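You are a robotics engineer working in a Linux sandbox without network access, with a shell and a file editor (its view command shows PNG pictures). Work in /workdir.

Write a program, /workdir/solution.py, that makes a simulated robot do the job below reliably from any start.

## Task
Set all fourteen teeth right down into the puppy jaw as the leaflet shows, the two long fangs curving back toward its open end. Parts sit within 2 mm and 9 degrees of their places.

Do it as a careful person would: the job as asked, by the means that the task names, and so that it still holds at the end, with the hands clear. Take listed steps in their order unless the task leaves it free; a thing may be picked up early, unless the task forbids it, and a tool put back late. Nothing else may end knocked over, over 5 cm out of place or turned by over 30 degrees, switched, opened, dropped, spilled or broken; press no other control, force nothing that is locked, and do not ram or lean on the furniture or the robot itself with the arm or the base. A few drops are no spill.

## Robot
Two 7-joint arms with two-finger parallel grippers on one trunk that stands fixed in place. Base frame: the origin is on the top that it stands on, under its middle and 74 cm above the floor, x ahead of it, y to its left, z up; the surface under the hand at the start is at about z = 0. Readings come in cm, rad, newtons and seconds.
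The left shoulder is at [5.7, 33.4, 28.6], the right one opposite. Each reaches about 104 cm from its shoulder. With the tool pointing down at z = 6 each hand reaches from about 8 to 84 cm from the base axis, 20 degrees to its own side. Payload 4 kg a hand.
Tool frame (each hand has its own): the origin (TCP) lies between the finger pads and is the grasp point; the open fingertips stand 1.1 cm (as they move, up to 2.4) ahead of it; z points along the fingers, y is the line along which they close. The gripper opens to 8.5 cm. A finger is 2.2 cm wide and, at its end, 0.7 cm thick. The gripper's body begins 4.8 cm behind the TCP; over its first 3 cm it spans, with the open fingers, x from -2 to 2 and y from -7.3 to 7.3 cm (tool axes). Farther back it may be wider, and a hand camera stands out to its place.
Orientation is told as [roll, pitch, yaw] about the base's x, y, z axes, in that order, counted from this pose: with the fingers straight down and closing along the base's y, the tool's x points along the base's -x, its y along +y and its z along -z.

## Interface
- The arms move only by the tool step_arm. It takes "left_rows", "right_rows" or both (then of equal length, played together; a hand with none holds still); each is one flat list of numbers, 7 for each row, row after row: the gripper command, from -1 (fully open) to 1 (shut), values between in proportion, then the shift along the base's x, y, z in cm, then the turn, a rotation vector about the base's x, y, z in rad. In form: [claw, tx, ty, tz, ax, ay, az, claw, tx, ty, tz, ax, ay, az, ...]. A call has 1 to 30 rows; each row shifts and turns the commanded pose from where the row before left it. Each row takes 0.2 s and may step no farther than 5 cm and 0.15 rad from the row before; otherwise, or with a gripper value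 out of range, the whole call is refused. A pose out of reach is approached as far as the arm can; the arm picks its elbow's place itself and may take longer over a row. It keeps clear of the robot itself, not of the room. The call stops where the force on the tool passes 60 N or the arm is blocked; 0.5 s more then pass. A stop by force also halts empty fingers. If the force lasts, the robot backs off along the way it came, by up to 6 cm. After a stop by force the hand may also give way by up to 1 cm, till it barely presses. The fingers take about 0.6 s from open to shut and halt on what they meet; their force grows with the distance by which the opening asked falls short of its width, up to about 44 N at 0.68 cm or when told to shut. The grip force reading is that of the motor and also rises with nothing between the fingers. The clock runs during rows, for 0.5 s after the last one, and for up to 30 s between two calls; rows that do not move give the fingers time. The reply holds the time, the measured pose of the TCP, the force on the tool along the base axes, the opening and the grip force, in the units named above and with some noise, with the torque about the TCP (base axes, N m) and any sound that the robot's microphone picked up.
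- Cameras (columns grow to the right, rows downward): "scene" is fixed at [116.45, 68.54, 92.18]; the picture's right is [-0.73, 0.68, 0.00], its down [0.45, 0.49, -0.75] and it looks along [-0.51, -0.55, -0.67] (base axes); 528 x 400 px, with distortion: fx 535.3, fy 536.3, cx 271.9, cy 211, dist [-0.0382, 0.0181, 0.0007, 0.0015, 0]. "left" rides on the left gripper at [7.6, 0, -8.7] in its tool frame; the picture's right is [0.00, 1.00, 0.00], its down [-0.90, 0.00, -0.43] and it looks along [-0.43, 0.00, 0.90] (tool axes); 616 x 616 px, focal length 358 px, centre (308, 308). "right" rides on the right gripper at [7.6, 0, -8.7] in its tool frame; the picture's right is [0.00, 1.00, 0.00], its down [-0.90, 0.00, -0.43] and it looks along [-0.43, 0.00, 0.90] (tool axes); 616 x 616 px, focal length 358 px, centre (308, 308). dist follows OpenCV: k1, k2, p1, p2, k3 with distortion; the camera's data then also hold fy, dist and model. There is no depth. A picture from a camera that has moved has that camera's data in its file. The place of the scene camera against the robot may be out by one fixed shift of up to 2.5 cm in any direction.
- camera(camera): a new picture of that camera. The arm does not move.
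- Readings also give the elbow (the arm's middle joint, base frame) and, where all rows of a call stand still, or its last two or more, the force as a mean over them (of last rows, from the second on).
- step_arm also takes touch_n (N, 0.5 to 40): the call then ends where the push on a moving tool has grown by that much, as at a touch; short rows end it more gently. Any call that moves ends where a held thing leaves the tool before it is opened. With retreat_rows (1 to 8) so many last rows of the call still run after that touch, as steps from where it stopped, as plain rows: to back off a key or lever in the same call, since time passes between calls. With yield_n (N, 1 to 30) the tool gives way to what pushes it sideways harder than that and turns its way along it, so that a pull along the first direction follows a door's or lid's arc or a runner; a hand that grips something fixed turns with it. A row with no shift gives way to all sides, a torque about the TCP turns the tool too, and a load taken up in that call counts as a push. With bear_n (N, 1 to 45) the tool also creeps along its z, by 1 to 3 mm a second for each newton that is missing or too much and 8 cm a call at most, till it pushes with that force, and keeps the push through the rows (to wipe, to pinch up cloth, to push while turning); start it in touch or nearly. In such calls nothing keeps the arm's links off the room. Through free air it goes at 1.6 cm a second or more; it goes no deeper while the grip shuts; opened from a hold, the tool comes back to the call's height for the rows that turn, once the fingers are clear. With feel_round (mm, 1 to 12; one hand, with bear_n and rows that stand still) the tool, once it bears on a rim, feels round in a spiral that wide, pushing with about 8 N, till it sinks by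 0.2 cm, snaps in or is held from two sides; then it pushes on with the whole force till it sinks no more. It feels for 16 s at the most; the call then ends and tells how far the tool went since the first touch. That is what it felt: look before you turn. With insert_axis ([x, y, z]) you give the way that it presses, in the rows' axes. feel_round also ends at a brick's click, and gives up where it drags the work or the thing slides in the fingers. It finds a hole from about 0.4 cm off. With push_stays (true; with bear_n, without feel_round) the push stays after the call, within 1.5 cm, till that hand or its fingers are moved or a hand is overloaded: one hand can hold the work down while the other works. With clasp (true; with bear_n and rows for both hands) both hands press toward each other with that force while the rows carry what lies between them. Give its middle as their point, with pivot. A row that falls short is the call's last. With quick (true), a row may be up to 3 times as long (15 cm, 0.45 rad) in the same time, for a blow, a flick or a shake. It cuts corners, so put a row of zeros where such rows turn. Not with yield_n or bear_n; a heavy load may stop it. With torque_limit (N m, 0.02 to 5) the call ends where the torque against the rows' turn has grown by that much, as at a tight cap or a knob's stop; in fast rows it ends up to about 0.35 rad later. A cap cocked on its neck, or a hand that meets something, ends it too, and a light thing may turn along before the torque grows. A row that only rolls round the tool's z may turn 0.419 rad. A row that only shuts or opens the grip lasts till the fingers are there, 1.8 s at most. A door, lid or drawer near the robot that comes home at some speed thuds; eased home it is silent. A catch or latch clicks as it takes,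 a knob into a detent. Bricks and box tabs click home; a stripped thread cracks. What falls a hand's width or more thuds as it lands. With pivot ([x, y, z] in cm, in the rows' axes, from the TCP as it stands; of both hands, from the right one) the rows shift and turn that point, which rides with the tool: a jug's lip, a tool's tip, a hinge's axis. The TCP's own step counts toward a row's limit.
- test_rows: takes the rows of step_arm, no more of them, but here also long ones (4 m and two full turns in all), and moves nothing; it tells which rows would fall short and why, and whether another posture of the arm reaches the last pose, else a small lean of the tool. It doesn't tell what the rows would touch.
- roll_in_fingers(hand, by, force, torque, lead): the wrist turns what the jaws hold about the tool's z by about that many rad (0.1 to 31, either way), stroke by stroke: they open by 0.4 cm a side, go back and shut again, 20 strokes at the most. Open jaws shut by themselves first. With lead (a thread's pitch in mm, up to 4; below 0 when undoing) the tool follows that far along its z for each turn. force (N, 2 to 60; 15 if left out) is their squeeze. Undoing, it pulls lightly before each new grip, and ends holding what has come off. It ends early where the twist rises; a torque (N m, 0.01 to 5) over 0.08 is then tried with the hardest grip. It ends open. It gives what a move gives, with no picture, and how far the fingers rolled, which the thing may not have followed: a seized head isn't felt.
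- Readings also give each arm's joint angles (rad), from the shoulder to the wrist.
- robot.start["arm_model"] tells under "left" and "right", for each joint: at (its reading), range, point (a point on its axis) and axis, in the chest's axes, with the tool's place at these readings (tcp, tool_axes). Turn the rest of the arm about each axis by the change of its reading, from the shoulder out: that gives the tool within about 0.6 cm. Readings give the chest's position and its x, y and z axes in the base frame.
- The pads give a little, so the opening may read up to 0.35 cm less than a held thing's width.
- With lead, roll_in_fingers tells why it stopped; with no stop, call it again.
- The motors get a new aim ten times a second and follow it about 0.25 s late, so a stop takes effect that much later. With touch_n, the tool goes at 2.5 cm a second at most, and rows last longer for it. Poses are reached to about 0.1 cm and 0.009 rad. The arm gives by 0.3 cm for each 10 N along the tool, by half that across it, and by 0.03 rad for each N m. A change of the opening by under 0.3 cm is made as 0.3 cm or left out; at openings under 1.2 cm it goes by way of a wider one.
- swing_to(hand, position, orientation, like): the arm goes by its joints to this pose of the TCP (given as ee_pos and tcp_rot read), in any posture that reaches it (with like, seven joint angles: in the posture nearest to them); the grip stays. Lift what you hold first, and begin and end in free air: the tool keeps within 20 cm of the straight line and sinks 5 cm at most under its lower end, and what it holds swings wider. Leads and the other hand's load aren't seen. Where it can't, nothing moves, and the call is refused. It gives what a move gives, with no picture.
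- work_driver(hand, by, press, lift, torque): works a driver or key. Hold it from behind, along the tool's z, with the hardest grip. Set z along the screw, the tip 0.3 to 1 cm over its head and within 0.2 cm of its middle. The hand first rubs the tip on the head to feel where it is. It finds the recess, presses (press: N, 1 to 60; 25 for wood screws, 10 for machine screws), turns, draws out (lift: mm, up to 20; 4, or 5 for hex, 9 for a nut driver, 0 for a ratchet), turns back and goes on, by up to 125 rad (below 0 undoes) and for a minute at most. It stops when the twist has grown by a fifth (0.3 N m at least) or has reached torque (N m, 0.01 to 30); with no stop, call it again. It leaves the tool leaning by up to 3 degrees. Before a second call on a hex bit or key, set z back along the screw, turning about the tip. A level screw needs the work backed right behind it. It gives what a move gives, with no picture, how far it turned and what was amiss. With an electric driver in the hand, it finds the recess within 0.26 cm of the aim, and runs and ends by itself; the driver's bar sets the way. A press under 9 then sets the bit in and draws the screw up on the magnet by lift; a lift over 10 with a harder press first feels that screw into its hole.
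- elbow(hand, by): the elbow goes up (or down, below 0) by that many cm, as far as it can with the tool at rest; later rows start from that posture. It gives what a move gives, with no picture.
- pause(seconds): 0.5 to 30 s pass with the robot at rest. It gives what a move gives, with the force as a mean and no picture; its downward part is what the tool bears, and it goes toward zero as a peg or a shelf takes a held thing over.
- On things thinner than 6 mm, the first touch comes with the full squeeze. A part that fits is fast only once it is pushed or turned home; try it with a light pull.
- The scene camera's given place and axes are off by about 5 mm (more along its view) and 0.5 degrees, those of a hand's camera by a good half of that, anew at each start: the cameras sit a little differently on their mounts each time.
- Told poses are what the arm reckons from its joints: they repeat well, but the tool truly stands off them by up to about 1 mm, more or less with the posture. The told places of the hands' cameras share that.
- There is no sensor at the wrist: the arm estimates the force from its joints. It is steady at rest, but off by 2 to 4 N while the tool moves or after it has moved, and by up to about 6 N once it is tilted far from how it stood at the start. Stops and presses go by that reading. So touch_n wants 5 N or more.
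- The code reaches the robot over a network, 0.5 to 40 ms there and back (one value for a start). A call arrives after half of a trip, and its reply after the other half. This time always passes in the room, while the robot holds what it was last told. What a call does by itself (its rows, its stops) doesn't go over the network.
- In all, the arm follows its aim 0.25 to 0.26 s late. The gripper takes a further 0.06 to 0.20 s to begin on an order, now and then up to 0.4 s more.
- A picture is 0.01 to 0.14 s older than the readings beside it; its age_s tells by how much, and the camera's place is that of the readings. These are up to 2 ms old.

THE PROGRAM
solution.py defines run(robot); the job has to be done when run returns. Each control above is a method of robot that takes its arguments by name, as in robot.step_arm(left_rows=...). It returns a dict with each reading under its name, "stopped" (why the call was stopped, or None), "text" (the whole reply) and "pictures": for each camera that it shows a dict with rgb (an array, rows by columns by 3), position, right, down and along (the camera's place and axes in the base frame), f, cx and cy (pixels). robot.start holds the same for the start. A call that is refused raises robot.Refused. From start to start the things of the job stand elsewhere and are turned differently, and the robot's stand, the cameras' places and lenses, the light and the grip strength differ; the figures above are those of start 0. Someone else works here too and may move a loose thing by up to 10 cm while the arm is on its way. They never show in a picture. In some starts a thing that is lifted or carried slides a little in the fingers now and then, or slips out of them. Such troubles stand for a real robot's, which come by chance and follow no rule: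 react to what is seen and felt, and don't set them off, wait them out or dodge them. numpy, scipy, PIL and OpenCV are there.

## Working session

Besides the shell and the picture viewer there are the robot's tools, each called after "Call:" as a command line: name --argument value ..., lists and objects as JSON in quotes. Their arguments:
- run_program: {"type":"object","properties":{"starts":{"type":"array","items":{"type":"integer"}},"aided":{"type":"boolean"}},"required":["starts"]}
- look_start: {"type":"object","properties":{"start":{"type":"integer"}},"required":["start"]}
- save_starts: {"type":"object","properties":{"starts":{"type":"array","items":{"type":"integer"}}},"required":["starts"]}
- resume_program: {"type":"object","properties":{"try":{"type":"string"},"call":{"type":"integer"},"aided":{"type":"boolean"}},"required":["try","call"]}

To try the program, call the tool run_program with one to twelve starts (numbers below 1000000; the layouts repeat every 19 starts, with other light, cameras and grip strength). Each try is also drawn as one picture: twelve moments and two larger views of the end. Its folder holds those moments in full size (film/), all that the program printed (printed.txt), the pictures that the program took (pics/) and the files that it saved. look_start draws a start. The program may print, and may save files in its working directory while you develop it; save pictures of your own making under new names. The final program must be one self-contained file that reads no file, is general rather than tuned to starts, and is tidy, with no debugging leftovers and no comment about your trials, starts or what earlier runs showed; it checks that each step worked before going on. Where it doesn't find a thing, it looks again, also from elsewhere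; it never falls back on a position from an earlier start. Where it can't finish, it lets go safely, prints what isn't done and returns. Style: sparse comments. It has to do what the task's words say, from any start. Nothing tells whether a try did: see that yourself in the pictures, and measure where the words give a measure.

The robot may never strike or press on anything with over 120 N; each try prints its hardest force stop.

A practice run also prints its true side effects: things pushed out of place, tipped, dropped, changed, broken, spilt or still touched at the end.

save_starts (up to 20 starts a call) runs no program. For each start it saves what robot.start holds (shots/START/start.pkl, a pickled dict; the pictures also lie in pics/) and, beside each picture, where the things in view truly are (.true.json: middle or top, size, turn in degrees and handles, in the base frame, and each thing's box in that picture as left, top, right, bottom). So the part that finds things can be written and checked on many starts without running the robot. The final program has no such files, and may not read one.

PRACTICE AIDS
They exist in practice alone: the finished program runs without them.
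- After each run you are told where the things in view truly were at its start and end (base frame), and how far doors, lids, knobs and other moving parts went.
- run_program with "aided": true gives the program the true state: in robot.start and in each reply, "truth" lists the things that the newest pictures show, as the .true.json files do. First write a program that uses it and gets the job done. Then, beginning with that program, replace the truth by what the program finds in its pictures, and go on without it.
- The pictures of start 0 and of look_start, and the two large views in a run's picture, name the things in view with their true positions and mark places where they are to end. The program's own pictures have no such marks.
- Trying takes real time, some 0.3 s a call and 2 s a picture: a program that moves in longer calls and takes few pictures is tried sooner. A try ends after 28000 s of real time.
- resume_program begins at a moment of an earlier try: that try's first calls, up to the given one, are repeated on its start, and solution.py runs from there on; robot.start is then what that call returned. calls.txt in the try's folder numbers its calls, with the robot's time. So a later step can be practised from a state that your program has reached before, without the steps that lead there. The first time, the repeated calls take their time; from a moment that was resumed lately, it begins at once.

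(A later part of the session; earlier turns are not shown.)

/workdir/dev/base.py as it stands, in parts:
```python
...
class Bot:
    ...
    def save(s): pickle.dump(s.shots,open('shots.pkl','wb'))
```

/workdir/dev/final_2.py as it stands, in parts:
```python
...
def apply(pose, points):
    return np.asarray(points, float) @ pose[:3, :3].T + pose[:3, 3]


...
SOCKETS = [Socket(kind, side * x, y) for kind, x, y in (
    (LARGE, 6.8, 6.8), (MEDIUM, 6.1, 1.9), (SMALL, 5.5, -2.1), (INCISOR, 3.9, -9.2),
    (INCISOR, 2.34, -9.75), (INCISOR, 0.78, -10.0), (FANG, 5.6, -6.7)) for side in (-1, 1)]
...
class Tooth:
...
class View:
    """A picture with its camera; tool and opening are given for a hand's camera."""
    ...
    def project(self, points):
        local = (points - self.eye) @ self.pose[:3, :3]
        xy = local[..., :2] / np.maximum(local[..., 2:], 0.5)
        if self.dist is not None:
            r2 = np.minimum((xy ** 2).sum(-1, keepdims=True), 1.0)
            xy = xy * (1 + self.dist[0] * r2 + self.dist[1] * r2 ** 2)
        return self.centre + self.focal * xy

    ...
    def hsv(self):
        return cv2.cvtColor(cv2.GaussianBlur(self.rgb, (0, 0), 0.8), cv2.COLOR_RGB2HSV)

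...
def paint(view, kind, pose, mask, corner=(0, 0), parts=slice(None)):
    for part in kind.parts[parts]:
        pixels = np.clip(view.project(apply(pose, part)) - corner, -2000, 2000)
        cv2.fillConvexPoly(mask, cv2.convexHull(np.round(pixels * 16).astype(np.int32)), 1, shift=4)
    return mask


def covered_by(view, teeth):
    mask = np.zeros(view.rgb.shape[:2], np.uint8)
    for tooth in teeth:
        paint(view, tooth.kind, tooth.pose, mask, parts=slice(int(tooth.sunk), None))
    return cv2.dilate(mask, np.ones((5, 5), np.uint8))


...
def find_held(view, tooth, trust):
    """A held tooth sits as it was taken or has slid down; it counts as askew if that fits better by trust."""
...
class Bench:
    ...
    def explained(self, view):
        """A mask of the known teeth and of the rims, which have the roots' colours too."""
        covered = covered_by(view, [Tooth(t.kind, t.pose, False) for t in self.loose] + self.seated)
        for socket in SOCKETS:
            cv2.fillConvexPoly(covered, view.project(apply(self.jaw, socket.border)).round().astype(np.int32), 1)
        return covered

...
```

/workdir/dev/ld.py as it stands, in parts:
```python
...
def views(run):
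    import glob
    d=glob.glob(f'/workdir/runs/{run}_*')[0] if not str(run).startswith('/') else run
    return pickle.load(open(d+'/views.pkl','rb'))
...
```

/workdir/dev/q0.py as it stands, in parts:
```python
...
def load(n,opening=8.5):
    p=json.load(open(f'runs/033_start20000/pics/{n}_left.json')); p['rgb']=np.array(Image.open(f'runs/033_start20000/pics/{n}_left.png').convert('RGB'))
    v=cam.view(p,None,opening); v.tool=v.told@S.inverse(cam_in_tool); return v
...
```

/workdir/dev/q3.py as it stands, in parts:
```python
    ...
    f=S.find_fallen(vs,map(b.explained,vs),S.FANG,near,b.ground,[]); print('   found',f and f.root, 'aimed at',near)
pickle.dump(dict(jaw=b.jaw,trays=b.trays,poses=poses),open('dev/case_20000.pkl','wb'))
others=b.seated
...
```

```bash
cd /workdir && cat src/e_plan.py src/f_job.py
```

```text
# ---------------------------------------------------------------- planning

WIDE, NARROW = SPARES = 1.6, 0.7   # the opening beyond a tooth's width
SPOTS = [(i * x, j * y) for x, y in ((3, 3.75), (3, 8), (6.2, 3.75)) for i in (-1, 1) for j in (-1, 1)]


@dataclass(eq=False)
class Grasp:
    pose: np.ndarray   # the tool in the tooth's frame
    width: float
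    spare: float
    cost: float


@dataclass(eq=False)
class Plan:
    arm: Arm
    tooth: Tooth
    grasp: Grasp
    goal: np.ndarray        # the tooth's pose, in the jaw's frame if it goes into a socket
    socket: Socket

    @property
    def take(self):
        return self.tooth.pose @ self.grasp.pose


def either_way(*sizes):
    return [0] + [sign * size for size in sizes for sign in (1, -1)]


def hand_turn(axis, side, degrees):
    return level(0, 0, 0, side + (1 - axis) * np.pi / 2) @ DOWN @ frame(turn=Y * np.radians(degrees))


def upright_grasps(tooth):
    """By the crown's foot, with the fingers clear of the gum."""
    kind = tooth.kind
    width = kind.width(kind.close_along)
    offsets = either_way(0.45) if kind is INCISOR else [0]
    for side, degrees, offset in product((0, np.pi), either_way(7, 14, 20, 26, 32, 38), offsets):
        tool = hand_turn(kind.close_along, side, degrees)
        corners = apply(tool, [(offset - 0.95, 0, 0), (offset + 0.95, 0, 0)])
        tool = shifted(tool, Z * (kind.depth + 0.28 - corners[:, 2].min()))
        yield Grasp(tool @ frame((offset, 0, -tip_ahead(width))), width, WIDE, abs(degrees) / 3 + abs(offset))


def righting_grasps(tooth):
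    """By the crown, at a slant that lets the tooth be stood up."""
    kind = tooth.kind
    for axis, side, degrees in product((0, 1), (0, np.pi), either_way(20, 38, 45, 52)):
        tool = shifted(hand_turn(axis, side, degrees), Z * (kind.depth + 0.6))
        tilt = np.degrees(np.arccos(-(tooth.pose @ tool)[2, 2] * 0.999))
        if tilt < 56 and abs(tooth.pose[2, axis]) < 0.5:
            width = kind.width(axis)
            for ahead, aside, spare in product((0.7, 0.5, 0.35, 0.2), either_way(0.35, 0.7, 0.85), SPARES):
                yield Grasp(tool @ frame((aside, 0, ahead - tip_ahead(width))), width, spare,
                            (tilt ** 2 + degrees ** 2) / 400 + 2 / min(ahead, 1.1 - abs(aside)) + 2 / spare)


def rough_grasps(tooth):
    """From above, across the tooth or end to end, however it lies."""
    kind = tooth.kind
    across = np.cross(Z, tooth.pose[:3, 2])
    lines = [*tooth.pose[:3, :3].T] + [across] * (not tooth.upright and norm(across) > 0.3)
    for axis, side in product(range(len(lines)), (1, -1)):
        x, y, slope = side * lines[axis]
        if abs(slope) > 0.72:
            continue
        turn = level(0, 0, 0, np.arctan2(-x, y)) @ frame(turn=X * np.clip(np.arcsin(slope), -0.3, 0.3)) @ DOWN
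        closing = turn[:3, 1]
        sides = tooth.points @ closing
        width = np.ptp(sides)
        middle = apply(tooth.pose, (0, 0, kind.depth + 0.5))
        middle += closing * (sides.min() + width / 2 - middle @ closing)
        for degrees, aside, ahead, spare in product(either_way(15, 30), either_way(0.5, 0.9), (0.6, 0.4, 0.2), SPARES):
            tool = shifted(turn, middle) @ frame((0, 0, 0), Y * np.radians(degrees))
            cost = (0, 0, 3, 1.5)[axis] + 4 * abs(slope) + abs(degrees) / 10 + 2 * abs(aside) + 1 / ahead + 2 / spare
            yield Grasp(inverse(tooth.pose) @ tool @ frame((aside, 0, ahead - tip_ahead(width))), width, spare, cost)


def flattened(pose, most=np.pi):
    """Turned by at most so much toward lying on one of its sides, with the root a little lower."""
    roll = np.round(np.arctan2(pose[2, 1], -pose[2, 0]) / (np.pi / 2)) * np.pi / 2
    flat = level(0, 0, 0, np.arctan2(pose[1, 2], pose[0, 2])) @ frame(turn=Y * np.radians(82)) @ level(0, 0, 0, roll)
    turn = turn_between(pose, flat)
    return frame(turn=turn * min(1, most / max(norm(turn), 1e-9))) @ pose


def on_tray(kind, turn, place):
    """The pose of a tooth that is turned so and rests with its middle over the place."""
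    pose = shifted(turn, place - apply(turn, Z * kind.top / 2))
    return shifted(pose, Z * (TRAY_TOP - apply(pose, kind.points)[:, 2].min()))


class Planner:
    """Chooses a tooth's way: into a socket, or first to a tray, to stand there or to lie better."""

    def __init__(self, bench):
        self.bench = bench
        self.tried = []   # the tool's poses at earlier grasps

    def is_clear(self, tool, width, spare, teeth, least):
        wider = min(spare, OPEN - width) / 2
        hand = apply(tool, hand_points(width, wider))
        if (hand[:, 2] - self.bench.ground(hand)).min() < 0.05:
            return False
        points = np.vstack([t.points for t in teeth if gap(t.pose, tool) < 25] + [np.zeros((0, 3))])
        boxes = hand_boxes(width, wider)
        return all(clearance(shifted(tool, Z * up), boxes, points) > least for up in (0, 0.8, 2, 4))

    def risk(self, arm, tool):
        """Infinite if the pose is out of reach, or if the wrist would be low over the unknown."""
        if not arm.reaches(tool) or not arm.reaches(shifted(tool, 8 * Z)) or tool[2, 2] > -0.5:
            return np.inf
        wrist = arm.wrist(tool) + arm.shoulder
        if wrist[2] < 30 and self.bench.outside(wrist) > 8:
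            return np.inf
        return 1.5 * self.bench.overhang(tool) + 6 * sum(norm(tool[:3] - pose[:3]) < 1.0 for pose in self.tried)

    def open_sockets(self, kind):
        """Incisors go in side by side, so that each has a free side for the fingers."""
        sockets = [socket for socket in self.bench.empty if socket.kind is kind]
        done = [socket for socket in self.bench.filled if socket.kind is kind]
        if kind is INCISOR and done:
            return [s for s in sockets if any(abs(s.x - d.x) < 2 for d in done)]
        return sockets

    def in_base(self, plan):
        return self.bench.jaw @ plan.goal if plan.socket else plan.goal

    def loose_points(self, without):
        return np.vstack([t.points for t in self.bench.loose if t is not without] + [np.full(3, 99.0)])

    def places(self, tooth, turn):
        """Poses between a tray's holes, for the tooth turned so and then about the vertical."""
        others = self.loose_points(tooth)
        for tray, (x, y), yaw in product(self.bench.trays, SPOTS, np.arange(12) * np.pi / 6):
            pose = on_tray(tooth.kind, level(0, 0, 0, heading(tray) + yaw) @ turn, apply(tray, (x, y, 0)))
            points = apply(pose, tooth.kind.points)
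            if beyond(tray, TRAY, points).max() < -2 and cdist(points[::5, :2], others[::5, :2]).min() > 1.2:
                yield pose

    def goals(self, tooth, stage):
        """Where the tooth may go: its pose, the socket if any, and an extra cost."""
        if stage == 0:
            others = self.loose_points(tooth)
            return [(socket.seat @ flip, socket, 0) for socket in self.open_sockets(tooth.kind)
                    if cdist(apply(self.bench.jaw, socket.border), others).min() > 0.3 for flip in tooth.kind.flips]
        if stage == 1 or tooth.upright:
            return [(pose, None, 0) for pose in self.places(tooth, np.eye(4))]
        return [(pose, None, extra) for most, extra in ((0.65, 0), (0.1, 6))
                for pose in self.places(tooth, flattened(tooth.pose, most))]

    def takes(self, tooth, stage, others):
        """The grasps that an arm has room for, the best first."""
        if stage == 0 and not tooth.upright:
            return
        grasps = (upright_grasps, righting_grasps, rough_grasps)[stage](tooth)
        arms = [arm for arm in self.bench.arms if arm.calibrated]
        takes = [(grasp.cost + arm.strain(tooth.pose @ grasp.pose) + arm.parked, arm, grasp)
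                 for grasp, arm in product(grasps, arms)]
        for cost, arm, grasp in sorted(takes, key=lambda take: take[0]):
            tool = tooth.pose @ grasp.pose
            if (risk := self.risk(arm, tool)) < np.inf and self.is_clear(tool, grasp.width, grasp.spare, others, 0.2):
                yield cost + risk, arm, grasp

    def plans(self, teeth, stage):
        """Plans for these teeth, the best first; stage counts the stops on the way to the socket."""
        bench, options = self.bench, []
        for tooth in teeth:
            others = [t for t in bench.loose + bench.seated if t is not tooth]
            takes = list(islice(self.takes(tooth, stage, others), 4 if stage else 80))
            if not takes:
                continue
            for (goal, socket, extra), (cost, arm, grasp) in product(self.goals(tooth, stage), takes):
                plan = Plan(arm, tooth, grasp, goal, socket)
                put = self.in_base(plan) @ grasp.pose
                cost += (extra + arm.strain(put) + self.risk(arm, put) + gap(plan.take, put) / 20
                         + 0.7 * abs(arm.wind(plan.take) - arm.wind(put)))
                options += [(cost, plan, others)] * int(cost < np.inf)
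        for _, plan, others in sorted(options, key=lambda option: option[0]):
            put = shifted(self.in_base(plan) @ plan.grasp.pose, Z * 0.6 * (stage == 2))
            if self.is_clear(put, plan.grasp.width, NARROW if plan.socket else WIDE, others, 0.12):
                yield plan

    def leads_on(self, plan):
        """Whether the tooth can be taken up again where the plan leaves it."""
        kind, bench = plan.tooth.kind, self.bench
        others = [t for t in bench.loose + bench.seated if t is not plan.tooth]
        moved = Tooth(kind, plan.goal, False)
        if not moved.upright:
            flat = flattened(moved.pose)
            dip = frame(turn=0.13 * np.cross(Z, flat[:3, 2])) @ flat
            poses = [on_tray(kind, level(0, 0, 0, yaw) @ dip, moved.middle) for yaw in (-0.15, 0.15)]
            return all(any(self.takes(Tooth(kind, pose, False), 1, others)) for pose in poses)
        kept, bench.loose = bench.loose, [t for t in bench.loose if t is not plan.tooth]
        onward = any(self.plans([moved], 0))
        bench.loose = kept
        return onward

    def choose(self, teeth, stages):
        for stage in stages:
            dead_ends, tested = [], 0
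            for plan in self.plans(teeth, stage):
                if len(dead_ends) > 120 or tested > 25:
                    break
                if any(plan.goal is goal for goal in dead_ends):
                    continue
                if stage and not self.leads_on(plan):
                    dead_ends.append(plan.goal)
                    continue
                put, over = self.in_base(plan) @ plan.grasp.pose, shifted(plan.take, 8 * Z)
                self.bench.use(plan.arm)
                if plan.arm.can_follow(self.bench.route(plan.arm, over, self.bench.floor)
                                       + [plan.take, over, shifted(put, 6 * Z), put]):
                    return plan
                tested += 1
        return None


# ---------------------------------------------------------------- the job

# Tries at a socket: the shift along the tool's x and y, and the turn about the root.
PROBES = ((0, 0, 0), (0, 0, 0), (0, 0, 0.03), (0, 0, -0.03), (0.14, 0, 0), (-0.14, 0, 0),
          (0, 0.14, 0), (0, -0.14, 0), (0.28, 0, 0), (-0.28, 0, 0))


class Job:
    def __init__(self, robot):
        self.bench = Bench(robot)
        self.planner = Planner(self.bench)
        self.troubles = Trouble, robot.Refused, np.linalg.LinAlgError, cv2.error
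        self.unsure = True
        self.last_trouble = "not all teeth stay in their sockets"

    def raised(self, tool, tooth):
        """The tool's pose, straight up to where the tooth in it is free."""
        return shifted(tool, Z * max(self.bench.floor - tooth.points[:, 2].min(), 2))

    def pick(self, plan):
        bench, arm, tooth, grasp = self.bench, plan.arm, plan.tooth, plan.grasp
        arm.asked = min(grasp.width + grasp.spare, OPEN)
        self.planner.tried.append(plan.take)
        bench.travel(arm, self.raised(plan.take, tooth), bench.floor)
        view = arm.look()
        tooth = fit_tooth([view], slid_to_fit(view, tooth, 8), STANDING_PLAY)
        share = agreement(view, tooth, covered_by(view, [t for t in bench.loose + bench.seated if t is not plan.tooth]))
        DBG("  tooth", tooth.pose[:3, 3], tooth.pose[:3, 3] - plan.tooth.pose[:3, 3], np.degrees(heading(tooth.pose)), share)
        if share is None:
            tooth = plan.tooth
        elif share < (0.72 if tooth.sunk else 0.45):
            raise Trouble(f"the {tooth.kind.name} is not where it was")
        pose = level(*tooth.pose[:3, 3], heading(tooth.pose)) if tooth.sunk else tooth.pose
        drop = tooth.points[:, 2].max() - apply(pose @ grasp.pose, HAND)[:, 2].min() + 0.5
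        above = shifted(pose @ grasp.pose, Z * drop)
        arm.move(above, pace=1.0, touch_n=10)
        arm.settle(above)
        if arm.sink(drop, 8, pace=0.5) and arm.pose[2, 3] > above[2, 3] - drop + 0.6:
            raise Trouble("the fingers met something")
        held = inverse(arm.pose) @ pose
        arm.grip(0)
        DBG("  grip", arm.opening, grasp.width, arm.reading("wrist_force"))
        if arm.opening < 0.6 or plan.socket and abs(arm.opening - grasp.width) > 0.2:
            arm.grip(min(grasp.width + grasp.spare, OPEN))
            raise Trouble(f"the {tooth.kind.name} is not in the fingers")
        bench.loose.remove(plan.tooth)
        arm.load = Tooth(tooth.kind, held, False)
        arm.nudge(Z * 2.0, count=3)

    def check_hold(self, arm):
        if arm.opening < EMPTY:
            raise Trouble(f"the {arm.load.kind.name} slipped out")

    def see_load(self, arm, trust):
        """Look how the tooth sits in the fingers now."""
        self.check_hold(arm)
        view = arm.look()
        tooth = find_held(view, Tooth(arm.load.kind, view.tool @ arm.load.pose, False), trust)
        now = inverse(view.tool) @ tooth.pose
        DBG("  held", arm.opening, (now - arm.load.pose)[:3, 3], turn_between(arm.load.pose, now) * 57.3, agreement(view, tooth))
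        TRUTH(tooth)
        arm.load.pose = now
        return view, tooth

    def let_go(self, arm, spare):
        arm.grip(min(arm.opening + spare, OPEN))
        arm.load = None
        arm.nudge(Z * 4.0, count=4)

    def hover(self, plan):
        """Over the socket, drawn back and outward so that root and rim show side by side."""
        goal = self.planner.in_base(plan)
        tool = self.raised(goal @ plan.grasp.pose, Tooth(plan.tooth.kind, goal))
        outward = np.sign(tool[:3, 1] @ (goal - self.bench.jaw)[:3, 3])
        return shifted(tool, (2.2 * outward * tool[:3, 1] - 1.2 * tool[:3, 0]) * (1, 1, 0))

    def aim(self, plan, knocked):
        """Measure the held tooth and the socket in one picture; gives the tool's pose with the tooth seated."""
        bench, arm = self.bench, plan.arm
        for _ in range(3):
            bench.travel(arm, self.hover(plan), bench.floor - 0.3)
            RECORD(self, plan, knocked)
            view, tooth = self.see_load(arm, 0.15 if knocked else 0.3)
            if bench.measure_jaw(view, [tooth]):
                return self.planner.in_base(plan) @ inverse(arm.load.pose)
            bench.find_jaw(arm)
        raise Trouble("the jaw could not be measured")

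    def insert(self, plan):
        bench, arm, depth = self.bench, plan.arm, plan.socket.kind.depth
        for attempt, (*probe, turn) in enumerate(PROBES):
            put = self.aim(plan, attempt > 0)
            put = put @ arm.load.pose @ frame(turn=Z * turn) @ inverse(arm.load.pose)
            if not self.planner.is_clear(put, plan.grasp.width, 0, bench.seated, -0.05):
                raise Trouble("the fingers have no room at the socket")
            mouth = shifted(put, Z * (depth + 0.4) + (put[:3, :2] @ probe) * (1, 1, 0) + MISS())
            arm.move(at_height(mouth, arm.pose[2, 3]))
            arm.move(mouth, pace=1.0, touch_n=8)
            arm.settle(mouth)
            if not arm.sink(1.2, 6, pace=0.12):
                arm.sink(depth - 0.6, 6, pace=0.3)
            arm.bear(5)
            self.check_hold(arm)
            short = arm.pose[2, 3] - put[2, 3]
            DBG("  in", arm.pose[:3, 3] - put[:3, 3], arm.reading("wrist_force"), arm.opening)
            if -0.7 < short < depth - 0.8:
                self.let_go(arm, NARROW)
                return
            if depth - 0.1 < short < depth + 0.8:   # on the rim: that tells how low the root hangs
                arm.load.pose = shifted(arm.load.pose, arm.pose[2, :3] * (depth - short))
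            arm.nudge(Z * (depth + 1 - min(short, depth)), count=3)
        raise Trouble(f"the {plan.socket.kind.name} does not go into its socket")

    def set_down(self, arm, goal, stand):
        """Put the held tooth on a flat place, gently."""
        bench, expected = self.bench, Tooth(arm.load.kind, goal, False)
        bench.travel(arm, self.raised(goal @ inverse(arm.load.pose), expected), bench.floor)
        if stand:
            self.see_load(arm, 0)
        above = shifted(goal @ inverse(arm.load.pose), 0.9 * Z)
        arm.move(above, pace=1.0, touch_n=8)
        arm.settle(above)
        arm.sink(1.3, 5, pace=0.1)
        self.check_hold(arm)
        DBG("  down", arm.pose[:3, 3] - above[:3, 3], arm.reading("wrist_force"))
        self.let_go(arm, WIDE)
        bench.examine(expected.kind, expected.root, expected)

    def check_seat(self, arm, socket):
        bench = self.bench
        arm.move(at_height(arm.pose, max(13.5, bench.floor + 2.5)))
        view = arm.look()
        if bench.measure_jaw(view):
            share, high = bench.occupants(view, socket)[0]
            DBG("  seated", high, share, ivory_over(view, bench.jaw, socket))
            if share > 0.7 and high < 0.25:
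                return
        bench.find_jaw(arm)
        bench.check_sockets([socket])
        if socket.kind in bench.missing:
            raise Trouble(f"the {socket.kind.name} is not in its socket")

    def step(self, kind, fallen_first):
        """Bring one tooth a stage further."""
        bench, plan = self.bench, None
        for sunk in (not fallen_first, fallen_first):
            teeth = [tooth for tooth in bench.loose if tooth.kind is kind and tooth.sunk == sunk]
            plan = plan or self.planner.choose(teeth, (0, 1) if sunk else (0, 1, 2))
        if plan is None:
            raise Trouble(f"no {kind.name} within reach")
        DBG(plan.tooth.kind.name, plan.arm.name, plan.socket and plan.socket.x, split(plan.take), split(self.planner.in_base(plan) @ plan.grasp.pose), plan.arm.readings["t"])
        SHOVE(self, plan)
        self.pick(plan)
        DROP(self, plan)
        if plan.socket:
            self.insert(plan)
            bench.filled[plan.socket] = inverse(plan.socket.seat) @ plan.goal
            self.check_seat(plan.arm, plan.socket)
        else:
            self.set_down(plan.arm, plan.goal, stand=plan.goal[2, 2] > 0.9)

    def put_back(self, arm):
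        """Set the held tooth on a free place of a tray."""
        bench, tooth = self.bench, Tooth(arm.load.kind, arm.pose @ arm.load.pose, False)
        places = self.planner.places(tooth, np.eye(4) if tooth.upright else tooth.pose)
        tools = [goal @ inverse(arm.load.pose) for goal in places]
        for tool in sorted(tools, key=lambda tool: arm.strain(tool) + gap(tool, arm.pose) / 20):
            clear = self.planner.is_clear(tool, arm.opening, WIDE, bench.loose + bench.seated, 0.2)
            if clear and self.planner.risk(arm, tool) < np.inf and arm.can_follow(bench.route(arm, tool, bench.floor)):
                self.set_down(arm, tool @ arm.load.pose, tooth.upright)
                return
        raise Trouble(f"no place for the {tooth.kind.name}")

    def free_hands(self):
        for arm in self.bench.arms:
            if not arm.parked:
                arm.nudge(Z * np.clip(15 - arm.pose[2, 3], 0, 12), count=5)
            if arm.load and arm.opening > EMPTY:
                try:
                    self.put_back(arm)
                except Trouble as trouble:
                    DBG("TROUBLE putting back", trouble)
            if arm.load and arm.opening > EMPTY:
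                arm.sink(min(arm.pose[2, 3], 14), 5, pace=0.5)
                self.let_go(arm, WIDE)
            arm.load, arm.asked = None, OPEN

    def attempt(self, action, *arguments):
        """After anything has gone wrong, the hands are freed and everything is looked for again."""
        try:
            if self.unsure:
                self.free_hands()
                self.bench.take_stock()
            self.unsure = False
            action(*arguments)
        except self.troubles as trouble:
            DBG("TROUBLE", trouble)
            self.unsure = True
            self.last_trouble = trouble
        return not self.unsure

    def fill(self, kind):
        spent, most = 0, len(self.bench.filled)
        while spent < 12 and self.planner.open_sockets(kind):
            spent += 1 if self.attempt(self.step, kind, spent < 7) else 2
            if len(self.bench.filled) > most:
                spent, most = 0, len(self.bench.filled)

    def work(self):
        for _ in range(2):
            for kind in KINDS:
                self.fill(kind)
            checked = any(self.attempt(self.bench.check_sockets, SOCKETS) for _ in range(2))
            if checked and not self.bench.empty:
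                return
        print(f"Gave up: {self.last_trouble}.")

    def finish(self):
        try:
            self.free_hands()
            self.bench.use(None)
        except self.troubles as trouble:
            print(f"Could not clear the hands: {trouble}.")
        for socket in self.bench.empty:
            print(f"Not done: the {socket.kind.name} at ({socket.x}, {socket.y}) cm of the jaw.")


def run(robot):
    job = Job(robot)
    try:
        job.work()
    finally:
        job.finish()
```

```bash
cd /workdir && cat dev/q0.py; cat dev/r11.py; ls -d runs/* 2>/dev/null | tail -40; ls; nproc
```

```text
import sys, pickle, json, importlib.util, time
import numpy as np, cv2
from PIL import Image
spec=importlib.util.spec_from_file_location('S', sys.argv[1] if len(sys.argv)>1 else 'dev/final_2.py'); S=importlib.util.module_from_spec(spec); sys.modules['S']=S; spec.loader.exec_module(S)
np.set_printoptions(precision=2, suppress=True, linewidth=200)
class Fake:
    Refused=KeyError
    def __init__(s,n): s.start=pickle.load(open(f'/workdir/shots/{n}/start.pkl','rb'))
    def test_rows(s,**k): return {'text':'ok'}
V=pickle.load(open('runs/027_start815523/views.pkl','rb'))
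cam_in_tool=S.inverse(V[12]['tool'])@S.View(**V[12]).told
job=S.Job(Fake(20000)); b=job.bench; b.use=lambda arm:None
cam=b.arms[0].camera
def load(n,opening=8.5):
    p=json.load(open(f'runs/033_start20000/pics/{n}_left.json')); p['rgb']=np.array(Image.open(f'runs/033_start20000/pics/{n}_left.png').convert('RGB'))
    v=cam.view(p,None,opening); v.tool=v.told@S.inverse(cam_in_tool); return v
jaw=S.level(50.6,7.6,4.4,np.pi/2); marks=[]
for n in ('012','015','019','022'):
    v=load(n); jaw=S.outline_jaw(v,jaw[:2,3],13)
    marks.append(S.rim_marks(v,jaw,S.rims_shown(v,jaw,S.SOCKETS,S.covered_by(v,[])),0.4))
cam.mount,b.jaw=S.fit_mount(marks,jaw)
b.trays=[S.level(45.8,-17.8,S.TRAY_TOP,np.radians(91)),S.level(48.6,33.9,S.TRAY_TOP,np.radians(86))]
for a in b.arms: a.calibrated=True
b.filled={s:S.HALF_TURNS[0] for s in S.SOCKETS if not (s.kind is S.FANG and S.apply(b.jaw,s.mouth)[1]<7)}
import sys, pickle, glob, importlib.util, collections
import numpy as np
spec=importlib.util.spec_from_file_location('S', sys.argv[1]); S=importlib.util.module_from_spec(spec); sys.modules['S']=S; spec.loader.exec_module(S)
np.set_printoptions(precision=3, suppress=True, linewidth=200)
def rel(tool,pose,kind):
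    c=tool[:3,1]; about=S.level(0,0,0,np.arctan2(c[1],c[0])-np.pi/2)
    closing=pose[:3,kind.close_along]*np.sign(pose[:3,kind.close_along]@c)
    return np.r_[(pose[:3,3]-tool[:3,3])@about[:3,:3], np.degrees(np.cross(c,closing)@about[:3,:3])[::2]]
out=[]
rng=np.random.default_rng(1)
for d in sorted(glob.glob('runs/*/records.pkl')):
    d=d[:-11]
    V=pickle.load(open(d+'views.pkl','rb')); R=pickle.load(open(d+'records.pkl','rb')); T=pickle.load(open(d+'truths.pkl','rb'))
    for r in R:
        if r['knocked'] or r['view']>=len(V): continue
        kind=S.SOCKETS[r['socket']].kind
        v=S.View(**V[r['view']])
        if v.tool is None or not 0.5<v.opening<2.2: continue
        ests=[];errs=[];shares=[]
        for trial in range(4):
            held=r['held'] if trial==0 else S.frame(rng.normal(0,0.04,3),rng.normal(0,0.008,3))@r['held']
            t=S.find_held(v,S.Tooth(kind,v.tool@held,False),0.3)
            ests.append(rel(v.tool,t.pose,kind)); shares.append(S.agreement(v,t) or 0)
            ts=[x for x in T[r['view']] or [] if 'tooth' in x['name']]
            if ts:
                p=kind.points; c=S.apply(t.pose,(p.max(0)+p.min(0))/2)
                x=min(ts,key=lambda x:S.norm(np.array(x['centre'])-c))
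                dy=(x['yaw']-np.degrees(S.heading(t.pose))+45)%90-45
                errs.append(np.r_[np.array(x['centre'])-c,dy])
        out.append(dict(run=d,view=r['view'],kind=kind.name,ests=np.array(ests),errs=np.array(errs),shares=shares))
pickle.dump(out,open(sys.argv[2],'wb'))
for k in S.KINDS:
    o=[x for x in out if x['kind']==k.name]
    sp=np.array([np.ptp(x['ests'],axis=0) for x in o]); yaw=np.concatenate([x['ests'][:,4] for x in o])
    e=np.vstack([x['errs'] for x in o if len(x['errs'])])
    print(k.name[:7],len(o),'spread90',np.percentile(sp,90,axis=0),'max',sp.max(0),'yaw sd %.2f max %.2f'%(yaw.std(),abs(yaw).max()),'err90',np.percentile(abs(e),90,axis=0),'max',abs(e).max(0),'share %.2f'%np.mean([x['shares'] for x in o]))
runs/024_start1014
runs/024_start1015
runs/024_start1016
runs/024_start1017
runs/024_start1018
runs/025_start120457
runs/025_start264803
runs/025_start391177
runs/025_start455062
runs/025_start48211
runs/025_start538899
runs/025_start617340
runs/025_start702618
runs/025_start73955
runs/025_start815523
runs/025_start904471
runs/025_start987654
runs/026_start815523
runs/027_start815523
runs/028_start815523
runs/029_start815523
runs/030_start815523
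runs/031_start12
runs/031_start3
runs/031_start7
runs/031_start815523
runs/032_start7
runs/032_start815523
runs/033_start20000
runs/033_start20001
runs/033_start20002
runs/033_start20003
runs/033_start20004
runs/033_start20005
runs/033_start20006
runs/033_start20007
runs/033_start20008
runs/033_start20009
runs/033_start20010
runs/033_start20011
dev
mk.sh
pics
runs
shots
solution.py
src
src_v1
src_v2
src_v3
start0
2
```

```bash
cd /workdir && cat > dev/u1.py <<'EOF'
import sys, pickle, glob, importlib.util
import numpy as np, cv2
spec=importlib.util.spec_from_file_location('S', 'dev/final_2.py'); S=importlib.util.module_from_spec(spec); sys.modules['S']=S; spec.loader.exec_module(S)
np.set_printoptions(precision=2, suppress=True, linewidth=200)
out=[]
for d in sorted(glob.glob('runs/*/records.pkl')):
    d=d[:-11]
    R=pickle.load(open(d+'records.pkl','rb'))
    R=[r for r in R if S.SOCKETS[r['socket']].kind is S.FANG and not r['knocked']]
    if not R: continue
    V=pickle.load(open(d+'views.pkl','rb'))
    for r in R[:1]:
        if r['view']>=len(V): continue
        v=S.View(**V[r['view']])
        if v.tool is None or not 0.5<v.opening<2.2: continue
        t=S.find_held(v,S.Tooth(S.FANG,v.tool@r['held'],False),0.3)
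        z=lambda: np.zeros(v.rgb.shape[:2],np.uint8)
        m=S.paint(v,S.FANG,t.pose,z(),parts=slice(1)); c=S.paint(v,S.FANG,t.pose,z(),parts=slice(1,None))
        m=cv2.erode(m&~cv2.dilate(c,np.ones((5,5),np.uint8)),np.ones((5,5),np.uint8))>0
        h=v.hsv.copy(); h[...,0]=(h[...,0]+180)%360-180
        g=z(); cv2.fillPoly(g,[v.project(S.apply(r['jaw'],np.c_[S.GUM,np.zeros(len(S.GUM))])).round().astype(np.int32)],1)
        g=cv2.dilate(g,np.ones((41,41),np.uint8))
        cov=S.covered_by(v,[t])
        for s in S.SOCKETS: cv2.fillConvexPoly(cov,v.project(S.apply(r['jaw'],s.border)).round().astype(np.int32),1)
        g=(g>0)&(cov==0)&(abs(h[...,0])<25)&(h[...,1]>0.25)
        out.append((d,h[m],h[g][::7]))
        if m.sum(): print(d[5:], m.sum(), 'root',np.percentile(h[m],[10,50,90],axis=0).T.ravel(),'gum',np.percentile(h[g],[10,50,90],axis=0).T.ravel())
pickle.dump(out,open('dev/fangcol.pkl','wb'))
EOF
time python3 dev/u1.py
```

```text
018_start16/ 240 root [ 4.28  5.08  5.58  0.72  0.75  0.75 78.37 80.01 83.44] gum [ -4.11  -2.71   1.7    0.36   0.45   0.59  81.15 166.96 222.38]
018_start20/ 273 root [ 4.    4.86  5.41  0.71  0.75  0.76 93.35 94.99 96.69] gum [ -3.57  -1.78   4.08   0.34   0.43   0.58  85.26 181.33 240.25]
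018_start21/ 310 root [  4.11   4.99   5.78   0.73   0.76   0.77  97.04 102.54 107.63] gum [ -3.88  -2.35   3.77   0.32   0.44   0.56 100.97 212.91 241.02]
018_start22/ 252 root [  3.89   4.45   5.12   0.71   0.73   0.75 107.69 113.11 118.29] gum [ -2.76  -1.44   5.6    0.29   0.39   0.58  98.2  234.07 254.71]
018_start24/ 320 root [ 3.64  4.54  5.38  0.74  0.76  0.77 76.42 80.57 85.56] gum [ -3.79  -2.18   3.29   0.32   0.45   0.57  84.42 181.54 210.23]
018_start25/ 437 root [ 2.17  3.14  4.17  0.75  0.79  0.81 73.3  77.35 80.33] gum [ -3.4   -2.13   1.7    0.32   0.46   0.62  86.97 197.4  224.87]
019_start21/ 310 root [ 3.76  4.52  5.22  0.74  0.76  0.78 87.79 94.13 99.29] gum [ -3.6   -2.05   3.88   0.32   0.44   0.56  94.57 198.43 223.97]
019_start25/ 313 root [ 1.49  2.4   3.19  0.74  0.77  0.79 72.15 75.62 82.72] gum [ -3.6   -2.26   1.19   0.3    0.46   0.62  80.52 188.28 212.41]
019_start30/ 303 root [ 1.91  2.99  4.14  0.78  0.8   0.82 79.22 82.74 85.67] gum [ -3.7   -1.66   2.56   0.3    0.44   0.65  80.6  183.67 203.38]
019_start37/ 316 root [ 4.25  5.01  5.54  0.71  0.75  0.76 79.65 81.87 84.02] gum [ -3.09  -1.17   3.95   0.33   0.44   0.62  74.92 164.95 227.97]
019_start43/ 336 root [  3.73   4.42   4.99   0.68   0.72   0.74  95.42 100.49 106.28] gum [ -3.25  -1.57   3.3    0.3    0.42   0.55 120.04 230.   258.  ]
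019_start44/ 287 root [  2.39   2.93   3.24   0.75   0.78   0.79  95.07 102.74 110.16] gum [ -3.13  -2.03   1.73   0.3    0.46   0.64  87.37 206.16 234.93]
020_start25/ 314 root [ 0.95  1.68  2.37  0.65  0.75  0.76 76.31 79.11 81.65] gum [ -3.63  -2.29   0.25   0.33   0.45   0.6   96.23 187.09 222.99]
020_start43/ 310 root [ 3.19  4.04  4.59  0.67  0.73  0.74 89.12 93.14 99.35] gum [ -3.2   -1.66   3.39   0.31   0.43   0.55 111.19 215.41 256.31]
020_start44/ 268 root [ 2.72  3.25  3.75  0.74  0.78  0.79 81.36 86.91 93.8 ] gum [ -3.57  -1.98   2.48   0.3    0.45   0.64  84.1  195.4  223.47]
021_start11/ 309 root [ 1.44  1.96  2.37  0.74  0.77  0.77 89.14 92.8  97.37] gum [ -3.67  -2.42   1.65   0.3    0.43   0.64  94.57 210.64 233.86]
021_start2/ 347 root [  4.17   4.88   5.45   0.73   0.75   0.77  97.51 104.91 110.62] gum [ -3.54  -2.35   2.32   0.31   0.44   0.58 106.06 220.95 246.23]
021_start21/ 302 root [ 3.84  4.88  5.97  0.71  0.76  0.78 80.61 87.75 93.56] gum [ -2.99  -1.     6.93   0.32   0.44   0.56  83.95 174.9  204.21]
021_start5/ 310 root [ 2.94  3.76  4.48  0.73  0.75  0.76 70.98 73.55 79.93] gum [ -3.97  -2.75   3.12   0.32   0.46   0.59  63.22 173.62 200.3 ]
022_start13/ 287 root [ 3.44  3.89  4.42  0.77  0.79  0.79 66.72 71.58 74.6 ] gum [ -3.03  -1.89   2.94   0.33   0.44   0.59  72.48 169.77 197.93]
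022_start16/ 341 root [ 3.76  4.53  5.07  0.75  0.77  0.78 82.89 86.88 90.  ] gum [ -3.94  -2.1    3.5    0.33   0.45   0.58  87.49 187.39 215.76]
022_start21/ 298 root [  3.52   4.4    5.23   0.73   0.76   0.78  89.81  96.62 100.64] gum [ -3.85  -2.24   2.79   0.32   0.44   0.56 100.56 205.52 232.2 ]
022_start5/ 293 root [  2.33   3.07   3.48   0.71   0.73   0.74  92.36  96.68 103.53] gum [ -3.64  -2.45   2.49   0.32   0.45   0.59  87.31 214.51 245.47]
022_start6/ 380 root [ 2.4   3.12  3.74  0.77  0.8   0.81 84.77 89.87 98.83] gum [ -4.09  -2.61   2.7    0.29   0.46   0.63  86.06 200.1  229.53]
022_start8/ 314 root [ 4.3   4.9   5.45  0.75  0.78  0.79 71.7  75.57 80.09] gum [ -3.33  -2.02   3.24   0.33   0.45   0.58  78.13 175.4  202.34]
real	0m6.110s
user	0m3.635s
sys	0m2.504s
```

```bash
cd /workdir && cat > dev/u2.py <<'EOF'
exec(open('dev/q0.py').read())
for n in ('044','047','087','097'): load(n)
P=pickle.load(open('dev/case_20000.pkl','rb'))['poses']
roots=[];gums=[]
sets=(('427','431','434'),('458','461','464'),('488','491','494'),('517','521','524'),('548','551','555'),('578','581','585'),('621','624','627'))
for ns,pose in zip(sets,P):
  for n in ns:
    v=load(n); z=lambda: np.zeros(v.rgb.shape[:2],np.uint8)
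    m=S.paint(v,S.FANG,pose,z(),parts=slice(1)); c=S.paint(v,S.FANG,pose,z(),parts=slice(1,None))
    m=cv2.erode(m&~cv2.dilate(c,np.ones((5,5),np.uint8)),np.ones((5,5),np.uint8))>0
    h=v.hsv.copy(); h[...,0]=(h[...,0]+180)%360-180
    roots.append(h[m])
    g=(b.explained(v)==0)&(abs(h[...,0])<25)&(h[...,1]>0.25)&(S.covered_by(v,[S.Tooth(S.FANG,pose,False)])==0)
    gums.append(h[g][::5])
O=pickle.load(open('dev/fangcol.pkl','rb'))
im=np.full((520,1100,3),255,np.uint8)
def plot(a,col):
    for h,s,val in a:
        cv2.circle(im,(int(val*2),int(500-s*500)),0,col,-1)
        cv2.circle(im,(int(820+h*10),int(500-s*500)),0,col,-1)
plot(np.vstack([o[2][::6] for o in O]),(190,190,190))
plot(np.vstack(gums)[::3],(0,160,0))
plot(np.vstack([o[1] for o in O]),(0,0,255))
plot(np.vstack(roots),(255,0,0))
for s in np.arange(0.3,0.9,0.1): cv2.putText(im,'%.1f'%s,(540,int(500-s*500)),0,0.4,(0,0,0))
for val in range(50,260,50): cv2.putText(im,str(val),(val*2,510),0,0.4,(0,0,0))
for h in range(-20,25,5): cv2.putText(im,str(h),(820+h*10,510),0,0.4,(0,0,0))
Image.fromarray(im).save('dev/u2.png')
EOF
python3 dev/u2.py dev/final_2.py
```

```text
(no output)
```

View /workdir/dev/u2.png

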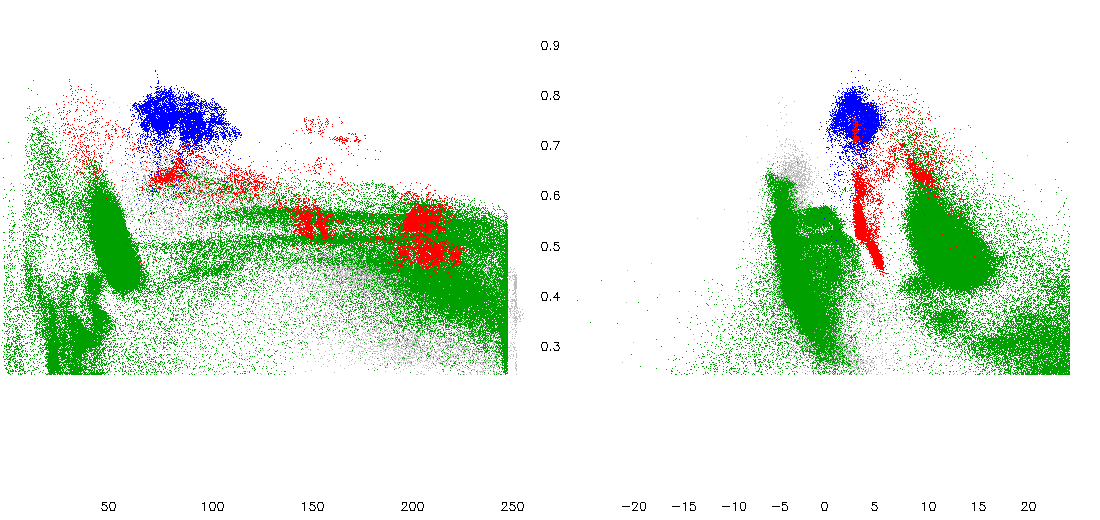

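```bash
cd /workdir && cat > dev/u3.py <<'EOF'
exec(open('dev/q0.py').read())
for n in ('044','047','087','097'): load(n)
ramp=S.ramp
def old(v):
    h,s,val=np.moveaxis(v.hsv,-1,0); off=abs((h-7+180)%360-180)
    return ramp(off,11,6)*ramp(s,.53,.66)*ramp(val,15,35)
def new(v):
    h,s,val=np.moveaxis(v.hsv,-1,0); off=abs((h-5+180)%360-180)
    lit=ramp(off,5.5,3)*ramp(s,.40,.50)*ramp(val,90,130)
    return np.maximum(old(v),lit)
rows=[]
V2=pickle.load(open('runs/018_start25/views.pkl','rb')); V3=pickle.load(open('runs/021_start21/views.pkl','rb'))
for v in [load('431'),load('521'),S.View(**V2[4]),S.View(**V3[4])]:
    rows.append(np.vstack([cv2.resize(np.clip(a,0,255).astype(np.uint8),(400,400)) for a in (v.rgb,np.dstack([old(v)*255]*3),np.dstack([new(v)*255]*3))]))
Image.fromarray(np.hstack(rows)).save('dev/u3.png')
EOF
python3 dev/u3.py dev/final_2.py
```

```text
(no output)
```

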